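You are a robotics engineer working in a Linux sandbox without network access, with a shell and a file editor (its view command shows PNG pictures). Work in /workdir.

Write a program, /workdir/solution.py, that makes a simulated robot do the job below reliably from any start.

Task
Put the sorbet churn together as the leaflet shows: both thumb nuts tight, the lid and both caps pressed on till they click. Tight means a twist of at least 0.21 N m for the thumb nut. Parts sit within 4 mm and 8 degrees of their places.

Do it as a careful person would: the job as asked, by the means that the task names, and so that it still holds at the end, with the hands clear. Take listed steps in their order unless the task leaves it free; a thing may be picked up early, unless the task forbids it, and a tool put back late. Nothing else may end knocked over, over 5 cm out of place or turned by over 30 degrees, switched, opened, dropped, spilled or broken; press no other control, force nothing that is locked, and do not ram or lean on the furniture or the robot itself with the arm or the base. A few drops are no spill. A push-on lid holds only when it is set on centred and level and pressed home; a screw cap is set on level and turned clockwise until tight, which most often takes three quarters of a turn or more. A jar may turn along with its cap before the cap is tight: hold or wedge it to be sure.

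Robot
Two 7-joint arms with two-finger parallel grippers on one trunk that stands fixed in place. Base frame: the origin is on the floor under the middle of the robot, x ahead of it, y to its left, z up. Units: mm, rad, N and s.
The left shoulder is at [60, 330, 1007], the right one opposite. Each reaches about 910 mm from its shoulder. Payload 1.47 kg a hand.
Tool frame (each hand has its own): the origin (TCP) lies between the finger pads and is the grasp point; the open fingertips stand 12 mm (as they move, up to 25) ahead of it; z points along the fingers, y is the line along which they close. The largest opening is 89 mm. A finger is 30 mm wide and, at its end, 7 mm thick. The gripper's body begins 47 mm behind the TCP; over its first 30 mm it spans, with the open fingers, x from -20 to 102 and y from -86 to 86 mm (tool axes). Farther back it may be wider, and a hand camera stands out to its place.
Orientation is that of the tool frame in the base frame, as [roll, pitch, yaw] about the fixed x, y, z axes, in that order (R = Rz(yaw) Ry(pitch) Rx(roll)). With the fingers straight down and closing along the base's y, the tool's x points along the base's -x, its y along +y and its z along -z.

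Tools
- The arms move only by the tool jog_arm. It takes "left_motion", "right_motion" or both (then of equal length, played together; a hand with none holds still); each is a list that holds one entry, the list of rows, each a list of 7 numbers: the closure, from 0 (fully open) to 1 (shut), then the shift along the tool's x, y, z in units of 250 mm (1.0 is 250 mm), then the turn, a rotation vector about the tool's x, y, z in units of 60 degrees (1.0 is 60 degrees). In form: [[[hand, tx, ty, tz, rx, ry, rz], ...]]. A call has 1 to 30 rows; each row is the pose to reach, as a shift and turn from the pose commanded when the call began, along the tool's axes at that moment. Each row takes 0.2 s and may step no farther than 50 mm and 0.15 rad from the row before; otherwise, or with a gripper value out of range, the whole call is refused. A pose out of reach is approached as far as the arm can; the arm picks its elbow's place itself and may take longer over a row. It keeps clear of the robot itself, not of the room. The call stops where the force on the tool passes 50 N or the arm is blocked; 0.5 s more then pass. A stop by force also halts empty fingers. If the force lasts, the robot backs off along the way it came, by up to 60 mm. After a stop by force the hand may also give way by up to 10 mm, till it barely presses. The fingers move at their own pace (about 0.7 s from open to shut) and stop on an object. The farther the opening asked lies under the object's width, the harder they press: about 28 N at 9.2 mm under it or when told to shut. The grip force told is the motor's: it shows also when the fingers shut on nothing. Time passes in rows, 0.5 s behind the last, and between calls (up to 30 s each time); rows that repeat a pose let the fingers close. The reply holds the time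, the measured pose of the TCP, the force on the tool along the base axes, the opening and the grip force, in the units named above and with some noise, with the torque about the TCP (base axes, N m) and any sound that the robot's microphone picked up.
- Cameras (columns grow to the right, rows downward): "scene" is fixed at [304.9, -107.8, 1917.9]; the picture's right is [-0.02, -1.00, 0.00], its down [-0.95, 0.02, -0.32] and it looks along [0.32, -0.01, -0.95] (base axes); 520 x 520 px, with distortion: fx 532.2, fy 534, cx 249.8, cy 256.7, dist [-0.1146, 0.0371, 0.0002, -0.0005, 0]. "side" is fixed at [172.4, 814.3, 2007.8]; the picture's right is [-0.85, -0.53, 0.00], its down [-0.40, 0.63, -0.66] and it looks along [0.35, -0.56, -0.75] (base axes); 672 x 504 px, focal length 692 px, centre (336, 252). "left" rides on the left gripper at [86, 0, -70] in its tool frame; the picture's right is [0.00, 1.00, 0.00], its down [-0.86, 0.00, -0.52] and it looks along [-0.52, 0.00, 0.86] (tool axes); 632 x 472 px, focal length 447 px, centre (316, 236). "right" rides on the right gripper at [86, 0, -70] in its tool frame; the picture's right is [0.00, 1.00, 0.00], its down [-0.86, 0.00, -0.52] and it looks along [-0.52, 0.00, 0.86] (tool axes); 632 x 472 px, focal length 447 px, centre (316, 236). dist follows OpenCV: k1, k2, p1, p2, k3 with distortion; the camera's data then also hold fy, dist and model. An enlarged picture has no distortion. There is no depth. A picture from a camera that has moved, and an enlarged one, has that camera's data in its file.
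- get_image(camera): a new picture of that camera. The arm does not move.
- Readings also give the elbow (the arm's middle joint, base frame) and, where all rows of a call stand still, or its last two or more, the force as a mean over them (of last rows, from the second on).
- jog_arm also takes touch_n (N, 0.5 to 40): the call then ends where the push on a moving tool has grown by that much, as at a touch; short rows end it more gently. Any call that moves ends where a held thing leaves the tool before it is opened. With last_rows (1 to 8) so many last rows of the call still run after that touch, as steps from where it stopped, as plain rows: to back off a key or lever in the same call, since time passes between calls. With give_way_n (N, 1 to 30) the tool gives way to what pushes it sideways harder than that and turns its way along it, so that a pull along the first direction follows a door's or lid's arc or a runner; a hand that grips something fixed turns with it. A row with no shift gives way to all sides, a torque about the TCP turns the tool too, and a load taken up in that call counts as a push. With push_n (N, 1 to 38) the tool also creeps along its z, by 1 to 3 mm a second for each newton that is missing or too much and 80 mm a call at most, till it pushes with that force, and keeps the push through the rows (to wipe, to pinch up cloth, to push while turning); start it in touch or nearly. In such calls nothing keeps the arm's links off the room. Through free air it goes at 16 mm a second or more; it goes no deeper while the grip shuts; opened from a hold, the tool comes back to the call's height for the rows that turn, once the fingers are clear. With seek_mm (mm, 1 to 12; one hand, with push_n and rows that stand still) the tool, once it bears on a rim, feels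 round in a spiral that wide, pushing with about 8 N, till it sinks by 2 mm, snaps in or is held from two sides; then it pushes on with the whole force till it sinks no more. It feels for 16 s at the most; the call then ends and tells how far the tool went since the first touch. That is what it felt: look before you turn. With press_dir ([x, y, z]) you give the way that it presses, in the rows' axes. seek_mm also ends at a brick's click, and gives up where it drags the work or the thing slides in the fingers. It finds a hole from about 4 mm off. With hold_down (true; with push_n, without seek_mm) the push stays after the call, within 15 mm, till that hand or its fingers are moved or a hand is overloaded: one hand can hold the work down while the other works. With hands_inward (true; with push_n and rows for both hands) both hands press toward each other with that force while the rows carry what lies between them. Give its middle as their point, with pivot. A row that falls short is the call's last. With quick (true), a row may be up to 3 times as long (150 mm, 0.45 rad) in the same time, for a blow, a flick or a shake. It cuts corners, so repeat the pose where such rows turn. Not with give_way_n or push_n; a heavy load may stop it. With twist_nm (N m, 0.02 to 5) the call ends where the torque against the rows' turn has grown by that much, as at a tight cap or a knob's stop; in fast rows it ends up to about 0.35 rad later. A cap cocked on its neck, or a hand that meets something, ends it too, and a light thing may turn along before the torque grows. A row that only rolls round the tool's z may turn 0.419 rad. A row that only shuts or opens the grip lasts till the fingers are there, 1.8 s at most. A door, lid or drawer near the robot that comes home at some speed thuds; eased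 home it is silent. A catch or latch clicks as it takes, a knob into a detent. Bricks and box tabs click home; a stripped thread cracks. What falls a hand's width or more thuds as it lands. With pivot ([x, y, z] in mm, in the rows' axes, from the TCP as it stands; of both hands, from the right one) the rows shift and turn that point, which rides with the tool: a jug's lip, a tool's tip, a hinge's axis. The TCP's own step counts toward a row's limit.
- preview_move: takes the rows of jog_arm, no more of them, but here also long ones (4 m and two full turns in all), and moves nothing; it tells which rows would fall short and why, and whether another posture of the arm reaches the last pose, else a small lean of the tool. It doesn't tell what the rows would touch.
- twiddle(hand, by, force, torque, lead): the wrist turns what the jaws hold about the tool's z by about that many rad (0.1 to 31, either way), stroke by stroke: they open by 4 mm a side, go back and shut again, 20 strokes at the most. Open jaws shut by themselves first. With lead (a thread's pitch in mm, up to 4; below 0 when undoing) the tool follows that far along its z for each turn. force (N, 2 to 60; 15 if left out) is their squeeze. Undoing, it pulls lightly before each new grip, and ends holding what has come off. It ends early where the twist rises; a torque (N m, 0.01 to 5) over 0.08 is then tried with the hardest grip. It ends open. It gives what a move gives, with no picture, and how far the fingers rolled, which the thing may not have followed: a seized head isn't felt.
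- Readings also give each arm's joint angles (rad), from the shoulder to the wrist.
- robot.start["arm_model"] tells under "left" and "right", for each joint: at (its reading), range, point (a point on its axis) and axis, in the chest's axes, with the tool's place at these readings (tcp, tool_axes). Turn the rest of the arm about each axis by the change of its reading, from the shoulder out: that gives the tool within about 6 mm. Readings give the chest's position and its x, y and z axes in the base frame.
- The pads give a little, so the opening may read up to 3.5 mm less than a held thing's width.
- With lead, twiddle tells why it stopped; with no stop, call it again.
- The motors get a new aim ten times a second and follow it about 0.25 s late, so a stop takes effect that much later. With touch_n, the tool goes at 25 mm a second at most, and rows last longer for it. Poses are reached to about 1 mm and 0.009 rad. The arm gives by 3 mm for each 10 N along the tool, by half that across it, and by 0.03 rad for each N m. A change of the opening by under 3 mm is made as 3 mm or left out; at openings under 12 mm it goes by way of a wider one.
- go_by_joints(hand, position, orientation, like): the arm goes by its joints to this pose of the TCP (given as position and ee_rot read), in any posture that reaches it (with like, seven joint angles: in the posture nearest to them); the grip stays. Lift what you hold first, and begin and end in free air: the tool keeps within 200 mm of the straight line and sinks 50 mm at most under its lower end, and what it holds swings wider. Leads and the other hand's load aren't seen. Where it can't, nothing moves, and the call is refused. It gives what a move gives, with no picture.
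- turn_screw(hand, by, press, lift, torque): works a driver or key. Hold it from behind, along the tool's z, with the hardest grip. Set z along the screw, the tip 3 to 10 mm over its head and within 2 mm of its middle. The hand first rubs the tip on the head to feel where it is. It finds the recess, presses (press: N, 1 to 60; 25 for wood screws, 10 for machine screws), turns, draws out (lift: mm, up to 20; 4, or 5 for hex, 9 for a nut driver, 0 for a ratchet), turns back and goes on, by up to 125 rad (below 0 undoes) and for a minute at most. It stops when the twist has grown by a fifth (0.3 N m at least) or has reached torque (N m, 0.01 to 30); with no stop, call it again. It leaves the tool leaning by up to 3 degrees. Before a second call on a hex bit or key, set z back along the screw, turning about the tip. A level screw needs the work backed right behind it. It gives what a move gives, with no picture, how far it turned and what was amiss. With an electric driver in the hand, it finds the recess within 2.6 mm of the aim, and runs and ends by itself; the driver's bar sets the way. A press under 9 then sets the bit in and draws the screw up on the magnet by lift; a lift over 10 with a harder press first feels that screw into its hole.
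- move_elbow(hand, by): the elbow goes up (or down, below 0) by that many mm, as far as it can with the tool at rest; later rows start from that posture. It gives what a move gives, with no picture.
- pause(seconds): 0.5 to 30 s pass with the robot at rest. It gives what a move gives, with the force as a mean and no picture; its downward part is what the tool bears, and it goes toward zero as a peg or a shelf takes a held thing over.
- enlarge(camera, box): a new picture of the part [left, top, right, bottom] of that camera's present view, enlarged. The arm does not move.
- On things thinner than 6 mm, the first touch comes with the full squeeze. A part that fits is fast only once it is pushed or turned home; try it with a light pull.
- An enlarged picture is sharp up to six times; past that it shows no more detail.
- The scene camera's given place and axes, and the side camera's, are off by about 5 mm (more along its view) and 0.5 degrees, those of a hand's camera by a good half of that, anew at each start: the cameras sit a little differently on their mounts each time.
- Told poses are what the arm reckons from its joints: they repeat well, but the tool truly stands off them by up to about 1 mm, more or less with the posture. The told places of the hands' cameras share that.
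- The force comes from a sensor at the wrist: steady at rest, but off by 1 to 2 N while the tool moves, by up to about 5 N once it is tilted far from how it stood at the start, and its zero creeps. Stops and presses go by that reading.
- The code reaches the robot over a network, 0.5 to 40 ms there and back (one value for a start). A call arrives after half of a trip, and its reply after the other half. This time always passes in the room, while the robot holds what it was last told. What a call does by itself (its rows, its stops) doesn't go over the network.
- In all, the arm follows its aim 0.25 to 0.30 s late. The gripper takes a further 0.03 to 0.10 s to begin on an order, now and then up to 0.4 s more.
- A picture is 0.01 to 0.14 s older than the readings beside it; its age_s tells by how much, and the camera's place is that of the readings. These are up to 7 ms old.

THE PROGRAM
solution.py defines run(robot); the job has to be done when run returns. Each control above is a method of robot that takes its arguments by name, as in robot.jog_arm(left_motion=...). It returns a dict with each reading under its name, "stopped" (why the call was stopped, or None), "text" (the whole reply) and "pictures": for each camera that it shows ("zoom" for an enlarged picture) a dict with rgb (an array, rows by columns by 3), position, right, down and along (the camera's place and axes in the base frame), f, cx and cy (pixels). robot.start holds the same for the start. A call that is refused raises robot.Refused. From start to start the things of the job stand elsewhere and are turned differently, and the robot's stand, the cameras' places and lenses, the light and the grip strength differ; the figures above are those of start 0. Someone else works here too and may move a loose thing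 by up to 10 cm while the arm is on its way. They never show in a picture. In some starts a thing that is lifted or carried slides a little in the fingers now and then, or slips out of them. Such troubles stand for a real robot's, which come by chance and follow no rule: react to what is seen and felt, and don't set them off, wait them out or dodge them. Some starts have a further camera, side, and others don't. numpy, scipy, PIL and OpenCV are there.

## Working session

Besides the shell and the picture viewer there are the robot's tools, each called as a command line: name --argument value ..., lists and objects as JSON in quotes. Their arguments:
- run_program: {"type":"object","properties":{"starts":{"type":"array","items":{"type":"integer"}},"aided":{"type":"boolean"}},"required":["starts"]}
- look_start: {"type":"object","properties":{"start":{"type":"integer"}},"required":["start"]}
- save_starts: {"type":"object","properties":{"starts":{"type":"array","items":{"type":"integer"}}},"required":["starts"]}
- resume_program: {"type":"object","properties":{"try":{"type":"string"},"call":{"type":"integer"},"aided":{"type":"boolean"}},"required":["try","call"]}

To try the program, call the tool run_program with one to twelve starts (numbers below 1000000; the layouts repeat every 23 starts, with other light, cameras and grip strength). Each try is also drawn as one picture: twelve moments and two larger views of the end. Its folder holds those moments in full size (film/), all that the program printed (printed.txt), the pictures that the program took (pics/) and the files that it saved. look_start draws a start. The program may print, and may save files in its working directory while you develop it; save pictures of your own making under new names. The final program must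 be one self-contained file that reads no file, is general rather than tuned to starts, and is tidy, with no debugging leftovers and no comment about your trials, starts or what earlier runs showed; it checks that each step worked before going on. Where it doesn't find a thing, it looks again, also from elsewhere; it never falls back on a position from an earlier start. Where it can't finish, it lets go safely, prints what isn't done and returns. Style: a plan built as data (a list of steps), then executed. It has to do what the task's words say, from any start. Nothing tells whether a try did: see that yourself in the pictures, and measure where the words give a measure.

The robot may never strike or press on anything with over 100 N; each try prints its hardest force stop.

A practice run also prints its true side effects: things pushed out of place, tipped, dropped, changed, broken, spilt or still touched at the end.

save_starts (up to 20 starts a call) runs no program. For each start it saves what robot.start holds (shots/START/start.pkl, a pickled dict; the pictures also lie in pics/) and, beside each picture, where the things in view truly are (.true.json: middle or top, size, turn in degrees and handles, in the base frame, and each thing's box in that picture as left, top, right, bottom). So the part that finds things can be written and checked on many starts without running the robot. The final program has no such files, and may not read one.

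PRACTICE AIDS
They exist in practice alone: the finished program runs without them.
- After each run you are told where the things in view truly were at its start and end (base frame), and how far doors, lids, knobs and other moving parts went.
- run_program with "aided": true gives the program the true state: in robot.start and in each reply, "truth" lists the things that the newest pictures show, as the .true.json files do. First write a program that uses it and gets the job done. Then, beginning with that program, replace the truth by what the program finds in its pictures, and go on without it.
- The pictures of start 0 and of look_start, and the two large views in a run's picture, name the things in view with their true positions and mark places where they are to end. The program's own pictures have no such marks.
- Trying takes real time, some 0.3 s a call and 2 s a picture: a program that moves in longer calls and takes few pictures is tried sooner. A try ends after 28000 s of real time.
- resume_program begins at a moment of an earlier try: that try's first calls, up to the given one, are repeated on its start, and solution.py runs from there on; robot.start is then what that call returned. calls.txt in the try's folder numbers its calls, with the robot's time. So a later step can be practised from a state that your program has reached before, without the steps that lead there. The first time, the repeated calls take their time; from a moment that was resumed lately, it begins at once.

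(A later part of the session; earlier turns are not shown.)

```bash
cd /workdir/dev; cat p3_view.py p4_hand.py
```

```text
# ---------------------------------------------------------------- pictures

HUES = {"yellow": (32, 62, 0.5), "red": (-20, 15, 0.42), "green": (80, 150, 0.36), "teal": (155, 197, 0.33),
        "blue": (190, 235, 0.3), "brown": (14, 44, 0.36)}      # from, to, least saturation


class View:
    """A picture with its camera, and the solids that are known to be in its way."""

    def __init__(self, picture, blockers=()):
        axes = np.column_stack([picture["right"], picture["down"], picture["along"]])
        self.pose = frame(picture["position"], Rotation.from_matrix(axes).as_matrix())
        self.focal = vec(picture["f"], picture.get("fy", picture["f"]))
        self.centre = vec(picture["cx"], picture["cy"]) - 0.5
        self.dist = picture.get("dist")
        self.blockers = list(blockers)
        self.rgb = cv2.GaussianBlur(np.asarray(picture["rgb"], np.float32) / 255, (0, 0), 0.8)
        self.size = vec(self.rgb.shape[1], self.rgb.shape[0])
        root = np.sqrt(self.rgb + 0.02)
        self.tones = np.dstack([root.mean(2), 1.1 * (root[..., 0] - root[..., 1]),
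                                0.8 * (root[..., 2] - root[..., :2].mean(2))]) * 100
        grain = np.median(np.linalg.norm(self.tones[:, 2:] - self.tones[:, :-2], axis=2)) / 2
        self.faint = max(0.45, 1.6 * float(grain))
        self.maps = {}

    @property
    def eye(self):
        return self.pose[:3, 3]

    def project(self, points, pose=None):
        pose = self.pose if pose is None else pose
        local = (points - pose[:3, 3]) @ pose[:3, :3]
        flat = local[..., :2] / np.maximum(local[..., 2:], 1.0)
        if self.dist is not None:
            k1, k2, p1, p2, k3 = self.dist
            x, y = flat[..., 0], flat[..., 1]
            r2 = np.minimum(x * x + y * y, 1.0)
            gain = 1 + r2 * (k1 + r2 * (k2 + r2 * k3))
            flat = np.stack([x * gain + 2 * p1 * x * y + p2 * (r2 + 2 * x * x),
                             y * gain + p1 * (r2 + 2 * y * y) + 2 * p2 * x * y], -1)
        return self.centre + self.focal * flat

    def scale(self, point):
        """Pixels to the millimetre at that point."""
        return self.focal[0] / max((point - self.eye) @ self.pose[:3, 2], 1.0)

    def inside(self, pixels, margin=2):
        return ((pixels > margin) & (pixels < self.size - 1 - margin)).all(-1)

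    def sample(self, image, pixels):
        pixels = pixels.astype(np.float32)
        return cv2.remap(image, pixels[..., 0], pixels[..., 1], cv2.INTER_LINEAR,
                         borderMode=cv2.BORDER_REPLICATE)

    def shows(self, colour, points):
        """Whether the picture has that colour at each of the points."""
        if colour not in self.maps:
            hue, saturation, value = cv2.split(cv2.cvtColor(self.rgb, cv2.COLOR_RGB2HSV))
            usual = np.percentile(value, 65)
            if colour in HUES:
                low, high, least = HUES[colour]
                mask = ((hue - low) % 360 < high - low) & (saturation > least) & (value > 0.08)
            else:
                dark = usual * (0.62 + 0.6 * max(0.0, usual - 0.7))      # glare turns black to grey
                mask = {"black": (value < dark) & ((saturation < 0.4) | (value < 0.12)),
                        "pale": (value > 0.7 * usual) & (saturation < 0.45),
                        "grey": (saturation < 0.45) | (value < 0.15), "any": value >= 0}[colour]
            self.maps[colour] = mask
        pixels = self.project(points)
        column, row = np.moveaxis(np.clip(pixels + 0.5, 0, self.size - 1).astype(int), -1, 0)
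        return self.maps[colour][row, column] & self.inside(pixels)

    def edge_map(self, slack):
        """For eight directions, how clear an edge lies within `slack` pixels of each pixel."""
        if slack not in self.maps:
            dx, dy = (cv2.Sobel(self.tones, cv2.CV_32F, *order, scale=1 / 8) for order in ((1, 0), (0, 1)))
            cos, sin = (dx * dx - dy * dy).sum(2), 2 * (dx * dy).sum(2)
            power = np.hypot(cos, sin) + 1e-9
            clarity = np.clip((np.sqrt(power) - self.faint) / (3 * self.faint), 0, 1)
            disc = cv2.getStructuringElement(cv2.MORPH_ELLIPSE, (2 * slack + 1, 2 * slack + 1))
            layers = []
            for angle in np.arange(8) * math.pi / 4:
                along = np.clip((cos * math.cos(angle) + sin * math.sin(angle)) / power, 0, 1)
                layer = cv2.dilate((clarity * along ** 2).astype(np.float32), disc)
                layers.append(cv2.blur(layer, (slack | 1, slack | 1)))
            self.maps[slack] = np.stack(layers)
        return self.maps[slack]

    def hidden(self, points, solids, grow):
        """Which of the points lie behind one of the solids."""
        hidden = np.zeros(len(points), bool)
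        rays = unit(points - self.eye)
        for solid in solids:
            middle = solid.pose[:3, 3] - self.eye
            near = (rays @ middle) ** 2 > middle @ middle - solid.half @ solid.half - 4
            if near.any():
                hidden[near] |= solid.hides(points[near], self.eye, grow)
        return hidden

    def clear(self, points, others=()):
        """Which of the points are in the picture with no other thing in front of them."""
        return (self.inside(self.project(points)) & ~self.hidden(points, others, 0.3)
                & ~self.hidden(points, self.blockers, 0.8))

    def facing(self, shape, pose):
        """The shape's edge points and tangents, and which of them it turns to the camera."""
        points, tangents, valid = shape.outline(pose, self.eye)
        end_on = np.linalg.norm(np.cross(tangents, unit(points - self.eye)), axis=1) < 0.12
        return points, tangents, valid & ~end_on & ~self.hidden(points, shape.placed(pose), -0.25)

    def exposure(self, shape, pose, others=()):
        """The share of the shape's outline that is in view."""
        points, _, valid = self.facing(shape, pose)
        return self.clear(points[valid], others).sum() / max(valid.sum(), 1)

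    def trace(self, shape, pose, others=()):
        """The edge points that show: their numbers, pixels and normals."""
        points, tangents, valid = self.facing(shape, pose)
        index = np.flatnonzero(valid & self.clear(points, others))
        pixels = self.project(points[index])
        along = self.project(points[index] + 0.5 * tangents[index]) - pixels
        return index, pixels, unit(along)[:, ::-1] * (1, -1)

    def edges_near(self, pixels, normals, reach):
        """For each pixel, the offset along its normal to the likeliest edge, and its strength."""
        steps = np.arange(-math.ceil(reach) - 2, math.ceil(reach) + 2.1, 0.5)
        line = pixels[:, None] + steps[None, :, None] * normals[:, None]
        aside = 1.5 * normals[:, None, ::-1] * (1, -1)
        profile = sum(self.sample(self.tones, line + k * aside) for k in (-1, 0, 1)) / 3
        slope, steps = np.linalg.norm(profile[:, 4:] - profile[:, :-4], axis=2) / 2, steps[2:-2]
        before, here, after, steps = slope[:, :-2], slope[:, 1:-1], slope[:, 2:], steps[1:-1]
        peak = (here >= before) & (here > after) & (here > self.faint)
        merit = peak * np.sqrt(here) * np.exp(-0.5 * (steps / (0.7 * reach)) ** 2)
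        pick = np.arange(len(pixels)), merit.argmax(1)
        bend = np.minimum(before[pick] - 2 * here[pick] + after[pick], -1e-6)
        offset = steps[pick[1]] + 0.25 * np.clip((before[pick] - after[pick]) / bend, -2, 2)
        return offset, here[pick] * peak[pick]


@dataclass
class Sight:
    """A shape that should show in a view. `place` gives its pose for the unknowns,
    `camera` the camera's where that is unknown too."""
    view: View
    shape: Shape
    place: object
    others: list = field(default_factory=list)
    camera: object = None

    def pixels(self, x, index):
        camera = self.view.pose if self.camera is None else self.camera(x)
        points = self.shape.outline(self.place(x), camera[:3, 3])[0]
        return self.view.project(points[index], camera)


def adjust(sights, spread, reaches):
    """Finds the unknowns, each 0 +- spread, that lay the shapes' edges on the pictures' edges.

    `reaches` are the distances (mm) over which edges are sought, round by round.
    """
    spread = np.asarray(spread, float)
    x = np.zeros(len(spread))
    for reach_mm in reaches:
        matches = []
        for sight in sights:
            view, pose = sight.view, sight.place(x)
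            if sight.camera is not None:
                view.pose = sight.camera(x)
            index, pixels, normals = view.trace(sight.shape, pose, sight.others)
            if len(index) < 4:
                continue
            reach = float(np.clip(reach_mm * view.scale(pose[:3, 3]), 1.5, 40))
            offset, strength = view.edges_near(pixels, normals, reach)
            slopes = np.column_stack([((sight.pixels(x + 0.02 * e, index) - pixels) * normals).sum(1)
                                      for e in np.eye(len(x))]) / 0.02
            trust = np.minimum(strength / (4 * view.faint), 1.0) * min(1.0, 50 / len(index))
            matches.append((slopes, offset, trust, np.full(len(index), reach)))
        if not matches:
            break
        slopes, offset, trust, reach = (np.concatenate(column) for column in zip(*matches))
        step = np.zeros(len(x))
        for share in (1.0, 0.5, 0.3, 0.2, 0.15):
            miss = (offset - slopes @ step) / np.maximum(share * reach, 0.6)
            weighted = slopes.T * trust / (1 + miss ** 2) ** 2
            step = np.linalg.solve(weighted @ slopes + np.diag(spread ** -2.0),
                                   weighted @ offset - x / spread ** 2)
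        x = x + step
    return x


def agreement(view, shape, pose, others=()):
    """The share of the shape's visible edge points that lie on an edge of the picture."""
    index, pixels, normals = view.trace(shape, pose, others)
    if len(index) < 12:
        return 0.0
    slack = max(1.0, shape.slack * view.scale(pose[:3, 3]))
    offset, strength = view.edges_near(pixels, normals, 2 * slack)
    return float(np.mean((np.abs(offset) < slack) * np.minimum(strength / (2 * view.faint), 1)))


def likely_poses(view, kind, centres):
    """Upright poses at the centres, the likeliest first and no two at one place."""
    slack = max(1, round(0.6 * kind.step * view.scale(centres.mean(0) + kind.top * UP / 2)))
    layers, found = view.edge_map(slack), []
    for turn in all_turns(kind):
        kept = centres[view.shows(kind.colour, centres[:, None] + apply(turn, kind.spots)).mean(1) > 0.45]
        cells = np.floor(kept[:, :2] / (0.2 * (view.eye[2] - centres[0, 2]))) @ (1, 1000)
        for cell in np.unique(cells):
            group = kept[cells == cell]
            middle = group.mean(0)
            points, tangents, valid = view.facing(kind.shape, shifted(turn, middle))
            points, tangents = points[valid], tangents[valid]
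            along = view.project(points + tangents) - view.project(points)
            layer = np.round(np.arctan2(-along[:, 0], along[:, 1]) * 8 / math.pi).astype(int) % 8
            for count, keep in ((25, 120), (120, 12)):
                some = slice(None, None, len(points) // count + 1)
                pixels = view.project((group - middle)[:, None] + points[some])
                column, row = np.moveaxis(np.clip(pixels + 0.5, 0, view.size - 1).astype(int), -1, 0)
                score = np.where(view.inside(pixels), layers[layer[some], row, column], 0.3).mean(1)
                best = np.argsort(-score)[:keep]
                group, score = group[best], score[best]
            found += [(merit, shifted(turn, centre)) for merit, centre in zip(score, group)]
    poses = []
    for _, pose in sorted(found, key=lambda entry: -entry[0]):
        if all(apart(pose, other) > 2.5 * kind.step or np.abs(pose - other)[:3, :3].max() > 0.5 for other in poses):
            poses.append(pose)
            yield pose


def refine(view, kind, pose, others, spread, reach):
    """The pose near this one that fits the picture best, and how well it does (0 to 1)."""
    reaches = np.geomspace(reach, 0.8, 5)
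    pose = nudged(pose, adjust([Sight(view, kind.shape, lambda x: nudged(pose, x), others)], spread, reaches))
    return pose, likeness(view, kind, pose, others)


def likeness(view, kind, pose, others):
    spots = apply(pose, kind.spots)
    lifted = spots + 0.5 * pose[:3, 2]
    shown = view.clear(lifted, others) & ~view.hidden(lifted, kind.shape.placed(pose), -0.25)
    coloured = view.shows(kind.colour, spots[shown]).mean() if shown.any() else 1.0
    return agreement(view, kind.shape, pose, others) * min(1.0, 0.2 + coloured)


def find_peg(view, radius, top, others):
    """How far the end of an upright peg stands from the point `top`."""
    shape, finds = peg_shape(radius), []
    for guess in grid((-2, 2), (-2, 2), 0, 1):
        sight = Sight(view, shape, lambda x, guess=guess: frame(top + guess + (*x, 0)), others)
        pose = sight.place(adjust([sight], (1, 1), (0.6, 0.5, 0.4)))
        off = pose[:3, 3] - top
        finds.append((agreement(view, shape, pose, others) - 0.03 * off @ off, off))
    score, off = max(finds, key=lambda find: find[0])
    return off * (score > 0.4)


def grid(x, y, z, step):
    xs, ys = np.meshgrid(np.arange(x[0], x[1] + 0.01, step), np.arange(y[0], y[1] + 0.01, step))
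    return np.column_stack([xs.ravel(), ys.ravel(), np.full(xs.size, float(z))])


def all_turns(kind):
    if not kind.period:
        return [frame()]
    arm = np.linalg.norm(kind.shape.edges[:, :2], axis=1).mean()
    count = math.ceil(kind.period / min(math.degrees(1.4 * kind.step / arm), 20))
    return [upright(0, 0, 0, yaw) for yaw in np.arange(count) * kind.period / count if abs(wrap(yaw)) <= kind.facing]



# ------------------------------------------------------------------- hands

OPEN = 89.0
LENS = frame((86, 0, -70), np.column_stack([(0, 1, 0), (-0.8551, 0, -0.5185), (-0.5185, 0, 0.8551)]))
UPPER_ARM, FOREARM = 298.0, 351.0
REST_JOINTS = [-0.06, -0.67, -0.07, 2.29, -0.05, 1.51, -0.12]
PLUMB = 31.0         # the lean at which a hand's camera looks straight down


class Trouble(Exception):
    """Something did not go as planned."""


def tool_pose(position, heading, lean=0.0, roll=0.0):
    """The tool pointing down, its camera toward `heading` and its wrist leaning away from there."""
    return frame(position, spin((0, 0, heading)) @ spin((0, -lean, 0)) @ spin((180 + roll, 0, 0)))


def camera_on(point, distance, heading, lean):
    """The tool's pose at which its camera looks at the point."""
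    camera = tool_pose((0, 0, 0), heading, lean) @ LENS
    return tool_pose(point - distance * camera[:3, 2] - camera[:3, 3], heading, lean)


def fingertip(width):
    """How far the fingertips stand ahead of the TCP."""
    return math.sqrt(55 ** 2 - (width / 2 - 9.035) ** 2) - 30.04


def gripper_solids(width):
    """The fingers from their tips back, then the body, the camera and the wrist."""
    tip, inner = fingertip(width), width / 2
    links = [(16, inner + 7, (tip - 42, tip)), (13, inner + 15, (tip - 42, tip - 14)),
             (16, inner + 30, (-50, tip - 37)), (18, 54 + 0.36 * width, (-77, tip - 58))]
    return ([block((-x, x), (side * inner, side * outer), z) for x, outer, z in links for side in (1, -1)]
            + [block((-38, 38), (-52, 52), (-110, -47)), block((20, 104), (-18, 18), (-110, -47)),
               drum(48, -300, -110)])


@lru_cache(maxsize=None)
def gripper_skin(width):
    spacings = (4.5, 4.5, 7, 7, 10, 10, 12, 12, 13, 13, 25)
    return np.vstack([solid.skin(spacing) for solid, spacing in zip(gripper_solids(width), spacings)])


class Hand:
    """One arm with its gripper and camera."""

    def __init__(self, robot, name):
        self.robot, self.name = robot, name
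        self.side = 1 if name == "left" else -1
        self.shoulder = vec(60, 330 * self.side, 1007)
        self.opening = OPEN              # as asked for
        self.load = None                 # the thing in the jaws
        self.held = None                 # its pose in the tool's frame
        self.load_width = 0.0
        self.heard = ""
        self.lens = None                 # the camera's pose in the tool's frame
        self.read(robot.start)
        self.reset()
        self.resting = False

    def read(self, reply):
        position, angles, self.force, self.torque, self.joints, self.elbow = (
            vec(*reply[f"{self.name}_{key}"])
            for key in ("position", "ee_rot", "ft_force", "ft_torque", "joint angles", "elbow"))
        self.width = reply[f"{self.name}_width"]
        self.pose = frame(position, Rotation.from_euler("xyz", angles).as_matrix())
        self.heard += "".join(line for line in reply["text"].splitlines() if line.startswith("heard"))

    def call(self, control, **arguments):
        try:
            reply = getattr(self.robot, control)(**arguments)
        except self.robot.Refused as refusal:
            raise Trouble(f"{control} was refused: {refusal}") from refusal
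        self.read(reply)
        if self.load and self.width < self.load_width - 4:
            lost, self.load = self.load, None
            lost.forget()
            if lost.kind is not TUB:
                lost.pose = upright(*(self.pose @ self.held)[:3, 3])
            raise Trouble(f"the {lost.kind.name} slipped out of the jaws")
        return reply

    def reset(self):
        """Takes the measured pose for the commanded one."""
        self.aim, self.trim = self.pose, np.zeros(6)

    def skin(self):
        """Points on the gripper and its load, in the tool's frame."""
        points = gripper_skin(round(self.width))
        return points if self.load is None else np.vstack([points, apply(self.held, self.load.kind.shape.skin)])

    def solids(self):
        """The gripper and the forearm."""
        wrist = self.shoulder + self.wrist(self.pose)
        along = Rotation.align_vectors([self.elbow - wrist], [UP])[0].as_matrix()
        return ([solid.placed(self.pose) for solid in gripper_solids(self.width)]
                + [drum(70, -70, FOREARM).placed(frame(wrist, along))])

    def look(self, blockers=()):
        self.call("pause", seconds=0.5)
        view = View(self.robot.get_image(camera=self.name)["pictures"][self.name], [*self.solids()[:6], *blockers])
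        if self.lens is None:
            self.lens = inverse(self.pose) @ view.pose
        view.pose = self.pose @ self.lens
        return view

    def blind(self, pose, points):
        """Which of the points the camera would not see with the tool at that pose."""
        local = apply(inverse(pose), points)
        ahead = apply(inverse(self.lens), local)
        solids = gripper_solids(self.width)[:6] + self.load.kind.shape.placed(self.held)
        hidden = np.any([solid.hides(local, self.lens[:3, 3], 0.5) for solid in solids], axis=0)
        return hidden | (np.abs(ahead[:, :2]) > ahead[:, 2:] * (0.64, 0.48)).any(1)

    # What the arm can do

    def azimuth(self, pose):
        return bearing(pose[:3, 3] - self.shoulder)

    def wrist_turn(self, pose):
        return wrap(yaw_of(pose) - self.azimuth(pose))

    def wrist(self, pose):
        """From the shoulder to the wrist."""
        flange = pose[:3, 3] - 247 * pose[:3, 2] - self.shoulder
        return flange - 76 * unit(flange - (flange @ pose[:3, 2]) * pose[:3, 2])

    def margin(self, pose):
        """How far the arm is from being stretched at that pose."""
        return UPPER_ARM + FOREARM - np.linalg.norm(self.wrist(pose))

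    def bend(self, pose):
        """The angle of the wrist with the elbow up; near 0 the wrist flips over."""
        wrist = self.wrist(pose)
        length = np.linalg.norm(wrist)
        corner = math.acos(min(1.0, (length ** 2 + FOREARM ** 2 - UPPER_ARM ** 2) / (2 * length * FOREARM)))
        outward = pose[:3, 2] @ unit(wrist * (1, 1, 0))
        return 77 - math.degrees(corner - math.asin(wrist[2] / length) + math.atan2(outward, -pose[2, 2]))

    def strain(self, pose):
        """A cost for awkward poses; endless for those out of reach."""
        margin, turn, bend = self.margin(pose), abs(self.wrist_turn(pose)), self.bend(pose)
        if margin < 0 or turn > 150 or bend < 12:
            return math.inf
        return (max(0.0, 45 - margin) ** 2 / 50 + turn / 40 + max(0.0, turn - 100) ** 2 / 50
                + max(0.0, 28 - bend) ** 2 / 4 + max(0.0, 180 - lean_of(pose) - 42) / 3)

    def upright_strain(self, point):
        return self.strain(tool_pose(point, self.azimuth(frame(point))))

    def within_reach(self, pose):
        while self.margin(pose) < 4:
            pose = shifted(pose, -3 * unit(self.wrist(pose)) * (1, 1, 0.1))
        return pose

    def between(self, start, goal, pace):
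        """The poses on the straight way, `pace` mm apart; the wrist does not pass its stop."""
        ends = []
        for pose in (start, goal):
            roll, pitch, _ = Rotation.from_matrix(pose[:3, :3]).as_euler("xyz", degrees=True)
            ends.append(vec(*pose[:3, 3], self.azimuth(pose) + self.wrist_turn(pose), -pitch, wrap(roll - 180)))
        way = ends[1] - ends[0]
        if abs(wrap(way[3])) < 30:
            way[3] = wrap(way[3])
        count = max(1, math.ceil(np.linalg.norm(way[:3]) / pace), math.ceil(np.linalg.norm(way[3:]) / 5))
        return [tool_pose(point[:3], *point[3:]) for point in ends[0] + np.outer(np.arange(1, count + 1) / count, way)]

    # Moving

    def jog(self, poses, **options):
        self.resting = False
        steps = [inverse(self.aim) @ pose for pose in poses]
        rows = [vec(1 - self.opening / OPEN, *step[:3, 3] / 250, *turn_of(step[:3, :3]) / 60).tolist()
                for step in steps]
        return self.call("jog_arm", **{f"{self.name}_motion": [rows]}, **options)

    def follow(self, poses, **options):
        """Moves through the poses; tells whether it got to their end with no touch."""
        for first in range(0, len(poses), 30):
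            part = poses[first:first + 30]
            stopped = self.jog(part, **options)["stopped"]
            if not stopped:
                self.aim = part[-1]
            elif "as was asked" in stopped:
                along = unit(part[-1][:3, 3] - self.aim[:3, 3])
                self.aim = shifted(part[-1], along * (along @ (self.pose - part[-1])[:3, 3]))
                return False
            else:
                self.reset()
                raise Trouble(stopped)
        return True

    def go(self, goal, pace=40.0, **options):
        return self.follow(self.between(self.aim, nudged(goal, self.trim), pace), **options)

    def shift(self, by, pace=40.0, **options):
        return self.follow(self.between(self.aim, shifted(self.aim, by), pace), **options)

    def descend(self, goal, heights, touch=6.0):
        """Comes down on the goal by way of the heights over it, trimming the arm's error at each."""
        for height in heights:
            wanted = shifted(goal, height * UP)
            pace = float(np.clip(np.linalg.norm((wanted - self.pose)[:3, 3]) / 6, 2, 5))
            if not self.go(wanted, pace, touch_n=touch):
                return False
            self.trim += 0.5 * gap_to(wanted, self.pose)
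        return True

    def press(self, newtons, rows=6, **options):
        down = self.pose[:3, :3].T @ -UP
        reply = self.jog([self.aim] * rows, push_n=newtons, press_dir=down.tolist(), **options)
        self.reset()
        return reply

    def relieve(self, idle):
        """Backs off until the tool bears about the force `idle` again."""
        for _ in range(4):
            excess = self.force - idle
            if excess[2] < 2:
                break
            self.shift(excess * (0.1, 0.1, 0.3), 4)

    def set_jaws(self, opening):
        self.opening = float(np.clip(opening, 0, OPEN))
        self.jog([self.aim])

    def unwind(self):
        """Turns the wrist back from near its stop."""
        self.reset()
        turn = -self.side * math.degrees(self.joints[6])
        if abs(turn) > 90:
            self.follow([nudged(self.aim, vec(0, 0, 0, 0, 0, part))
                         for part in np.linspace(0, turn * 0.7, 28)[1:]])

    def raise_elbow(self):
        aside = (self.elbow - self.shoulder) @ np.cross(UP, unit(self.wrist(self.pose) * (1, 1, 0)))
        if abs(aside) > 60:
            self.call("move_elbow", hand=self.name, by=200)

    def rest(self):
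        """Goes by the joints to a plain posture beside the trunk."""
        self.call("go_by_joints", hand=self.name, position=[340.0, 380.0 * self.side, 1080.0],
                  orientation=[math.pi, 0.0, 0.0], like=REST_JOINTS)
        self.reset()
        self.resting = True
```

```bash
cd /workdir/dev; cat p5_bench.py p6_plan.py
```

```text
# ------------------------------------------------------------------- bench

SEEN = 0.55          # the least likeness at which a thing counts as seen
GONE = 0.38          # the likeness under which a thing is no longer where it was
SURE = 0.7           # the likeness at which no better place is sought for it
STANDING = (3, 3, 0.4, 0.02, 0.02, 3)       # how far the pose of a thing on the table may be off
ASKEW = (4, 4, 4, 6, 6, 5)                  # the same for one that may rest on something else
TUMBLED = (5, 5, 8, 10, 10, 8)              # the same for one that has fallen and is yet to be seen from near
AREA = (480, 1040), (-760, 760)


@dataclass(eq=False)
class Thing:
    kind: Kind
    pose: np.ndarray = None
    score: float = 0.0           # its likeness when last seen; 0 while its place isn't known
    state: str = "loose"         # or "held", "perched" (dropped onto its seat), "fitted", "fixed"
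    rough: bool = True           # until a hand's camera has seen it clearly
    askew: bool = False          # it does not stand flat on the table or a tray
    misses: tuple = ()           # the grasps that have failed on it

    @property
    def position(self):
        return self.pose[:3, 3]

    def distance(self, points, enough):
        return self.kind.shape.distance(self.pose, points, enough)

    def forget(self):
        self.kind, self.state, self.score = self.kind.part, "loose", 0.0


class Bench:
    """What is known of the things on the table."""

    def __init__(self):
        self.things = [Thing(kind) for kind in PARTS + (LEAFLET, TRAY) for _ in range(kind.count)]
        self.tub = self.things[0]
        self.sides = AREA[1]

    def known(self, kind=None, but=()):
        return [thing for thing in self.things if thing.score and thing.state != "held"
                and kind in (None, thing.kind.part) and thing not in but]

    def missing(self):
        return list(dict.fromkeys(thing.kind for thing in self.things if not thing.score))

    def doubtful(self, kind):
        return any(thing.kind is kind and thing.state == "loose" and (thing.rough or thing.score < 0.85)
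                   for thing in self.things)

    def churn(self):
        return [self.tub] + [thing for thing in self.things if thing.state == "fitted"]

    def fitted(self, kind):
        return next(thing for thing in self.churn() if thing.kind is kind)

    def solids(self, but=()):
        return [solid for thing in self.things if thing.score and thing not in but
                for solid in thing.kind.shape.placed(thing.pose)]

    def floor(self, kind, pose):
        """The height at which a thing stands at that place."""
        on_tray = any((np.abs((inverse(tray.pose) @ pose)[:2, 3]) < (148, 118)).all() for tray in self.known(TRAY))
        return TABLE + TRAY_FLOOR * (on_tray and kind is not TRAY)

    def berth(self, points, but=(), enough=25.0):
        """How far the points keep from the things, up to `enough`."""
        return min([enough] + [thing.distance(points, enough) for thing in self.known(but=but)])

    def riders(self, kind):
        """The fitted parts that go along with the tub, or with the crank."""
        return [part for part in self.churn()[1:] if kind is TUB or kind is CRANK and part.kind in (HANDLE, GRIP_CAP)]

    def put(self, thing, pose):
        if thing is self.tub and thing.pose is not None:
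            pose = min(TUB.alike(pose), key=lambda other: abs(wrap(yaw_of(other) - yaw_of(thing.pose))))
        for part in self.riders(thing.kind):
            part.pose = pose @ inverse(thing.pose) @ part.pose
        thing.pose = pose

    def model(self, kind):
        """What a thing of that kind looks like with its riders."""
        parts = [part.kind.shape.moved(inverse(self.fitted(kind).pose) @ part.pose) for part in self.riders(kind)]
        return replace(kind, shape=kind.shape.joined(parts), period=360) if parts else kind

    def around(self, thing):
        """The solids that may hide a thing."""
        return self.solids([thing, *self.riders(thing.kind)])

    def accept(self, thing, pose, score, least=SEEN):
        if score >= least:
            self.put(thing, pose)
            thing.score, thing.rough = score, False
        return score >= least

    def refit(self, view, thing, spread, reach, least=SEEN, guesses=()):
        """Sets a thing's pose right by the picture; tells whether it was seen."""
        kind, others = self.model(thing.kind), self.around(thing)
        finds = [refine(view, kind, pose, others, spread, reach) for pose in (thing.pose, *guesses)]
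        return self.accept(thing, *max(finds, key=lambda find: find[1] + 0.08 * (find is finds[0])), least)

    def refit_part(self, view, part, guesses=()):
        """The same for a fitted part; the crank may have turned."""
        if part.kind is CRANK:
            guesses = [*guesses, *(nudged(part.pose, vec(0, 0, 0, 0, 0, turn)) for turn in range(-45, 46, 5))]
        return self.refit(view, part, part.kind.play, 2.5, 0.4, guesses)

    def review(self, view):
        """Brings the loose things in view up to date, and forgets those that aren't where they were."""
        for thing in self.known():
            if thing.state != "loose":
                continue
            exposure = view.exposure(self.model(thing.kind).shape, thing.pose, self.around(thing))
            to_confirm, to_doubt = (0.04, 0.15) if thing is self.tub else (0.35, 0.55)
            if exposure < to_confirm:
                continue
            self.settle(thing, view.eye)
            spread = ASKEW if thing.askew and not thing.kind.standing else STANDING
            if (thing.rough or not self.refit(view, thing, spread, 3.0, SURE)) and exposure > to_doubt:
                if not self.relocate(view, thing) and exposure > 0.3:
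                    thing.forget()
            self.settle(thing, view.eye)

    def settle(self, thing, eye):
        """Stands a part on its floor; one that is askew is only drawn out of it, along the line of sight."""
        if thing.kind.grips and thing is not self.tub:
            floor = self.floor(thing.kind, thing.pose)
            sunk = floor - apply(thing.pose, thing.kind.shape.skin)[:, 2].min()
            if thing.askew and sunk > 0:
                thing.pose = shifted(thing.pose, sunk * (eye - thing.position) / (eye - thing.position)[2])
            thing.askew &= lean_of(thing.pose) > 4 or thing.position[2] > floor + 2
            if not thing.askew:
                thing.pose = upright(*thing.position[:2], floor, yaw_of(thing.pose))

    def relocate(self, view, thing):
        """Seeks a thing that isn't just where it was; tells whether it is still thereabouts."""
        if thing.kind.standing:
            return self.refit(view, thing, STANDING, 6.0, 0.5)
        small = bool(thing.kind.grips) and thing is not self.tub
        pose, score = self.search_near(view, thing)[0]
        if any(apart(pose, twin.pose) < 15 for twin in self.known(thing.kind, but=[thing])):
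            return False
        moved = small and apart(pose, thing.pose) > 6
        if self.accept(thing, pose, score, SURE if moved else SEEN):
            return True
        if small and self.refit(view, thing, ASKEW, 5.0, SURE + 0.1):
            thing.askew = True
            return True
        if thing.rough or thing.kind.grips and score < GONE:
            return False
        thing.rough = moved
        return True

    def search(self, view, kind, centres, count, others_at):
        """The likeliest poses of that kind at the centres, each with its likeness."""
        finds, model = [], self.model(kind)
        for pose in itertools.islice(likely_poses(view, model, centres), count):
            if not kind.standing:
                pose[2, 3] = self.floor(kind, pose)
            others = others_at(pose)
            pose, score = refine(view, model, pose, others, (5, 5, 0.4, 0.02, 0.02, 8), 1.5 * kind.step)
            if kind.standing:
                pose, score = refine(view, model, pose, others, TUMBLED, 2.5 * kind.step)
            if view.exposure(model.shape, pose) > 0.55 and view.exposure(model.shape, pose, others) > 0.3:
                finds.append((pose, score))
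        return finds

    def search_near(self, view, thing, span=20):
        """Poses near a thing's own with their likeness, the best first."""
        (x, y, z), others = thing.position, self.around(thing)
        centres = grid((x - span, x + span), (y - span, y + span), z, thing.kind.step)
        finds = [refine(view, self.model(thing.kind), thing.pose, others, STANDING, 6.0)]
        finds += self.search(view, thing.kind, centres, 4, lambda pose: others)
        return sorted(finds, key=lambda find: -find[1])

    def finds_in(self, view, kind):
        """What looks like that kind in the whole picture."""
        def others_at(pose):
            return self.solids(self.rivals(Thing(kind, pose)) + self.churn() * (kind is TUB))

        centres = grid(*AREA, TABLE + TRAY_FLOOR / 2, kind.step)
        if kind.standing:        # it may have landed on the tub
            centres[np.linalg.norm((centres - self.tub.position)[:, :2], axis=1) < 70, 2] = TABLE + 105
        centres = centres[view.inside(view.project(centres), 10)]
        if kind is TRAY:
            loads = vec(*(thing.position for thing in self.known() if thing.kind not in (TUB, TRAY, LEAFLET)))
            centres = centres[(np.linalg.norm(centres[:, None] - loads.reshape(-1, 3), axis=2) < 150).sum(1) > 2]
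        finds = self.search(view, kind, centres, 6 + 3 * kind.count, others_at) if len(centres) else ()
        return [Thing(kind, pose, score, rough=False) for pose, score in finds if score >= SEEN]

    def seek(self, view, kind, rough=False):
        for find in self.finds_in(view, kind):
            self.offer(replace(find, rough=rough))

    def examine(self, views, find):
        """Sets the find of a fallen part right by pictures from several sides; tells whether they bear it out."""
        kind, others, fits = find.kind, self.solids(self.rivals(find)), []
        tilts = (0, 0), (10, 0), (-10, 0), (0, 10), (0, -10)
        for yaw, tilt in itertools.product(range(0, kind.period, 180), tilts):
            start = find.pose @ frame((0, 0, 5 * any(tilt)), spin((*tilt, 0)) @ spin((0, 0, yaw)))
            sights = [Sight(view, kind.shape, lambda x, start=start: nudged(start, x), others) for view in views]
            pose = nudged(start, adjust(sights, TUMBLED, np.geomspace(7, 0.8, 7)))
            shown = [min(0.6, view.exposure(kind.shape, pose, others)) + 0.1 for view in views]
            score = np.average([likeness(view, kind, pose, others) for view in views], weights=shown)
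            fits.append((score - 0.02 * any(tilt), pose))
        score, pose = max(fits, key=lambda fit: fit[0])
        flat = upright(*pose[:2, 3], self.floor(kind, pose), yaw_of(pose))
        find.askew = np.abs(gap_to(flat, pose)).max() > 3
        find.pose = pose if find.askew else flat
        return score > 0.64

    def outline(self):
        """The outline of the part of the table that is known to bear things."""
        points = np.vstack([apply(thing.pose, thing.kind.shape.skin) for thing in self.known()])
        feet = points[points[:, 2] < TABLE + 30, :2]
        far_corners = [feet.max(0), (feet[:, 0].max(), feet[:, 1].min())]
        return cv2.convexHull(np.vstack([feet, far_corners]).astype(np.float32))

    @staticmethod
    def clash(thing, kind, pose):
        """Whether a thing of that kind at that pose would take this thing's room."""
        if kind is thing.kind and apart(thing.pose, pose) < (200 if kind in (TRAY, LEAFLET) else 15):
            return True
        if thing.kind is RACK or TRAY in (kind, thing.kind) and TUB not in (kind, thing.kind) and kind is not thing.kind:
            return False
        return (thing.distance(apply(pose, kind.shape.skin), 1) < -2
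                or kind.shape.distance(pose, apply(thing.pose, thing.kind.shape.skin), 1) < -2)

    def rivals(self, find):
        return [thing for thing in self.known(but=self.riders(find.kind)) if self.clash(thing, find.kind, find.pose)]

    def place_for(self, find):
        """The thing that the find would be; None if what is known speaks against it."""
        def weight(thing):
            return thing.score * np.ptp(thing.kind.shape.bounds, axis=0).sum() ** 0.3 * (0.8 if thing.rough else 1)

        rivals = self.rivals(find)
        free = [thing for thing in self.things if thing.kind.part is find.kind.part and thing.state == "loose"]
        thing = min(free, key=lambda thing: (thing not in rivals, weight(thing)), default=None)
        if thing and all(other.state == "loose" and weight(other) < weight(find) for other in rivals + [thing]):
            return thing
        return None

    def offer(self, find):
        thing = self.place_for(find)
        if thing:
            for other in self.rivals(find):
                other.forget()
            self.put(thing, find.pose)
            thing.kind, thing.score, thing.rough, thing.askew = find.kind, find.score, find.rough, find.askew


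def calibrate(views, tub):
    """From pictures of the tub from several sides: the correction of a hand camera's mount,
    the tub's pose, and how well these fit."""
    def camera(number, told):
        return lambda x: shifted(told @ nudged(frame(), x[:6]), x[12 + 3 * number:15 + 3 * number])

    views = [copy.copy(view) for view in views]
    sights = [Sight(view, TUB.shape, lambda x: nudged(tub, x[6:12]), camera=camera(number, view.pose))
              for number, view in enumerate(views)]
    spread = [2.5, 2.5, 6, 0.4, 0.4, 0.4] + [10, 10, 0.3, 0.02, 0.02, 4] + [0.4] * 3 * len(views)
    x = adjust(sights, spread, np.geomspace(18, 0.8, 14))
    pose = nudged(tub, x[6:12])
    return nudged(frame(), x[:6]), pose, np.mean([likeness(view, TUB, pose, ()) for view in views])


# ------------------------------------------------------------------ grasps

LEANS = {18: 0, 12: 1, 24: 1, 30: 3, 6: 4, 0: 6, 36: 7, -12: 12, 42: 14}      # each with its cost
STEEP_LEANS = {48: 4, 54: 4, 60: 4, 66: 4}                                    # for standing a fallen part up
GAPS = {7.0: 0, 4.5: 2, 3.0: 6}                                               # between a finger and the part
RELEASE_GAP = 4.5
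AWKWARD = 34.0                                                                # the highest cost of a pose that is planned


def hold_pose(grip, line, tips, lean, roll):
    """The tool's pose in the frame of the part."""
    tip, slope = fingertip(grip.width), math.radians(lean)
    back = float(np.clip(tip * math.tan(slope), -9, 9))
    height = tips + (16 - abs(back)) * abs(math.sin(slope)) + (grip.width / 2 + 12) * abs(math.radians(roll))
    return tool_pose((*grip.at, height), line - 90, lean, roll) @ frame((back, 0, -tip))


def crowding(berth):
    return math.inf if berth < 0.3 else max(0.0, 36 / berth - 3.6)


def bearable(cost):
    return cost if cost < AWKWARD else math.inf


@dataclass
class Grasp:
    hand: Hand
    thing: Thing
    grip: Grip
    tips: float
    pose: np.ndarray         # the tool's
    held: np.ndarray         # the part's, in the frame of the shut tool
    rise: float              # from there, the fingertips are clear of the part
    opening: float = OPEN


class Planner:
    """Chooses how to take and set down a part so that the arm reaches and the gripper has room."""

    def __init__(self, bench, hands):
        self.bench, self.hands = bench, hands

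    def berth(self, hand, pose, width, but=()):
        """The room round the gripper, over the table's width; none if it meets the table or the wrist a thing."""
        points, wrist = apply(pose, gripper_skin(round(min(width, OPEN)))), hand.shoulder + hand.wrist(pose)
        lowest = points[points[:, 2].argmin()]
        if lowest[2] < self.bench.floor(None, frame(lowest)) + 0.3:
            return 0.0
        if wrist[2] < TABLE + 250 and any(thing.distance(wrist[None], 80) < 80 for thing in self.bench.known()):
            return 0.0
        right, left = self.bench.sides
        return min(self.bench.berth(points, but, 10.0), points[:, 1].min() - right, left - points[:, 1].max())

    def setting(self, hand, thing, width, held, goals, lift):
        """The best of the goals for a part held like that, and its cost."""
        def strain(goal):
            tool = goal @ inverse(held)
            return max(hand.strain(tool), hand.strain(shifted(tool, lift * UP)))

        def room(goal):
            return crowding(self.berth(hand, goal @ inverse(held), width + 2 * RELEASE_GAP,
                                       [thing, *self.bench.riders(thing.kind)]))

        return cheapest([(strain(goal), goal) for goal in goals], room)

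    def grasp(self, things, goals, lift, former=None):
        """The best way to take one of the things to one of the goals, or None."""
        kind, options, settings = things[0].kind, [], {}
        for number, (grip, line, tips, lean, roll) in enumerate(self.holds(kind)):
            hold = hold_pose(grip, line, tips, lean, roll)
            held = inverse(hold)
            plain = grip.cost + {**LEANS, **STEEP_LEANS}[lean] + 3 * abs(roll) + 2 * grip.tips.index(tips)
            rise = max(30.0, kind.top - tips + 15)
            for hand, thing in itertools.product(self.hands, things):
                for alike in kind.alike(thing.pose) if kind is not TUB else [thing.pose]:
                    pose = alike @ hold
                    if hand.margin(pose) > 0:
                        cost = plain + bearable(max(hand.strain(pose), hand.strain(shifted(pose, rise * UP))))
                        for miss in thing.misses:
                            cost += 8 * (miss.tips == tips) + 8 * (abs(miss.pose[:3, 1] @ pose[:3, 1]) > 0.9)
                        if former is not None:
                            cost += 6 * (hand is not former.hand or np.abs(pose - former.pose)[:3, :3].max() > 0.08
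                                         or thing is not former.thing)
                        options.append((cost, (number, Grasp(hand, thing, grip, tips, pose, held, rise))))

        def further_cost(option):
            number, grasp = option
            key = number, grasp.hand
            if key not in settings:
                settings[key] = self.setting(grasp.hand, grasp.thing, grasp.grip.width, grasp.held, goals, lift)[1]
            return settings[key] + bearable(self.choose_opening(grasp)) if settings[key] < AWKWARD else math.inf

        best, _ = cheapest(options, further_cost)

    @staticmethod
    def holds(kind):
        for grip in kind.grips:
            lines = grip.lines or (range(0, int(kind.period), 15) if kind.period else (0,))
            if kind.period == 360 or kind is TUB:
                lines = {(line + flip) % 360 for line in lines for flip in (0, 180)}
            leans = [*LEANS, *STEEP_LEANS] if kind.standing else LEANS
            yield from itertools.product([grip], lines, grip.tips, leans, grip.rolls)

    def choose_opening(self, grasp):
        """Sets how wide the jaws come down; gives the cost of the room that they have."""
        hand, width, thing = grasp.hand, grasp.grip.width, grasp.thing
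        shut = self.berth(hand, grasp.pose, width, [thing])

        def room(opening):
            if thing.distance(apply(grasp.pose, gripper_skin(round(opening))), 1.0) < 0.5:
                return math.inf
            return crowding(min(shut, self.berth(hand, grasp.pose, opening, [thing])))

        if crowding(shut) > AWKWARD:
            return math.inf
        openings = [(cost, min(width + 2 * (gap + grasp.grip.spare), OPEN)) for gap, cost in GAPS.items()]
        grasp.opening, cost = cheapest(openings, room)
        return cost

    def free_spots(self, thing, hand, usable=lambda spot: True):
        """Poses in that hand's reach in which the thing could stand clear of all else."""
        outline, spots, chosen, tried = self.bench.outline(), [], [], []
        radius = np.abs(thing.kind.shape.bounds)[:, :2].max()
        for point in grid(*AREA, 0, 25):
            inside = cv2.pointPolygonTest(outline, tuple(point[:2]), True)
            if inside > min(radius, 40) and hand.upright_strain(point + 780 * UP) < 20:
                for yaw in range(0, thing.kind.period or 45, 45):
                    pose = upright(*point[:2], self.bench.floor(thing.kind, frame(point)), yaw)
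                    berth = self.bench.berth(apply(pose, thing.kind.shape.skin), [thing], 45.0)
                    if berth > 12:
                        spots.append((apart(pose, thing.pose) / 10 - berth, pose))
        for _, pose in sorted(spots, key=lambda spot: spot[0]):
            if len(chosen) < 3 and len(tried) < 60 and all(np.abs(gap_to(pose, other)).max() > 40 for other in tried):
                tried.append(pose)
                chosen += [pose] * bool(usable(pose))
        return [alike for pose in chosen for alike in thing.kind.alike(pose)]

    def upendings(self, thing):
        """Poses over free spots in which a hand could let go of the fallen thing so that it stands."""
        kind, grip, spots = thing.kind, thing.kind.grips[0], []
        held = inverse(hold_pose(grip, 90, grip.tips[0], lean_of(kind.upended) - 30, 0))

        def usable(hand, spot):
            goals = [alike @ kind.upended for alike in kind.standing.alike(spot)]
            return self.setting(hand, thing, grip.width, held, goals, 30)[1] < 15

        for each in self.hands:
            spots += self.free_spots(replace(thing, kind=kind.standing), each, partial(usable, each))
        return [spot @ kind.upended for spot in spots]

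    def staging_spots(self, thing, goals, lift):
        """Free spots to which the thing can be taken, and from there to one of the goals."""
        first = self.grasp([thing], thing.kind.alike(shifted(thing.pose, 60 * UP)), 0)
        return first and self.free_spots(thing, first.hand, lambda spot: (
            self.grasp([replace(thing, pose=spot)], goals, lift)
            and self.grasp([thing], thing.kind.alike(spot), 30)))

    def post_strain(self, tub):
        """The cost of each hand working upright over the post on its own side."""
        cost = sum(hand.upright_strain(post_of(tub, hand) + 200 * UP) for hand in self.hands)
        return cost + max(0.0, abs(wrap(yaw_of(tub) - 90, 180)) - 40)

    def slot_strain(self, tub):
        """The cost of the worst slot for the hand on the side of the packs."""
        packs = [pack.position[1] for pack in self.bench.known(PACK) if pack.state == "loose"]
        if not packs:
            return 0.0
        hand, grip = self.hands[int(np.mean(packs) < 0)], PACK.grips[0]
        holds = [hold_pose(grip, line, grip.tips[0], lean, 0) for line in (0, 180) for lean in (12, 24)]
        slots = [tub @ upright(0, 0, 105, yaw) @ upright(SLOT, 0, 0, 90) for yaw in (45, 135, 225, 315)]
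        return min(20.0, max(min(hand.strain(slot @ hold) for hold in holds) for slot in slots))

    def tub_spot(self):
        """Where to draw the tub so that its posts and slots are in reach; None if it can stay."""
        tub, outline = self.bench.tub, self.bench.outline()
        if self.post_strain(tub.pose) < 8 and self.slot_strain(tub.pose) < 12:
            return None
        x, y = tub.position[:2]
        depth = min(50.0, cv2.pointPolygonTest(outline, (x, y), True))
        options = []
        for point in grid((x - 160, x + 60), (y - 80, y + 80), tub.position[2], 13):
            if cv2.pointPolygonTest(outline, tuple(point[:2]), True) >= depth:
                for yaw in range(40, 141, 10):
                    spot = upright(*point, yaw)
                    cost = apart(spot, tub.pose) / 25 + abs(wrap(yaw - yaw_of(tub.pose), 180)) / 20
                    cost += abs(yaw - 90) / 15 + self.post_strain(spot)
                    if cost < AWKWARD:
                        options.append((cost + self.slot_strain(spot), spot))

        def room(spot):
            berths = [self.bench.berth(apply(pose, TUB.shape.skin), self.bench.churn(), 40.0) for pose in slide(tub.pose, spot)]
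            return crowding(min(berths) / 2) + (40 - berths[-1]) / 8

        spot, _ = cheapest(options, room)
        if spot is None:
            raise Trouble("there is no place for the tub where both posts are in reach")
        return slide(tub.pose, spot)[-1]


def post_of(tub, hand):
    """The foot of the post on that hand's side."""
    return max(apply(tub, [(POST, 0, 0), (-POST, 0, 0)]), key=lambda point: point[1] * hand.side)


def slide(start, goal):
    """The tub's poses on its way across the table, by the least turn."""
    turn = wrap(yaw_of(goal) - yaw_of(start), 180)
    count = max(1, math.ceil(apart(start, goal) / 12), math.ceil(abs(turn) / 5))
    way = vec(*(goal - start)[:3, 3], 0, 0, turn)
    return [nudged(start, way * (i + 1) / count) for i in range(count)]
```

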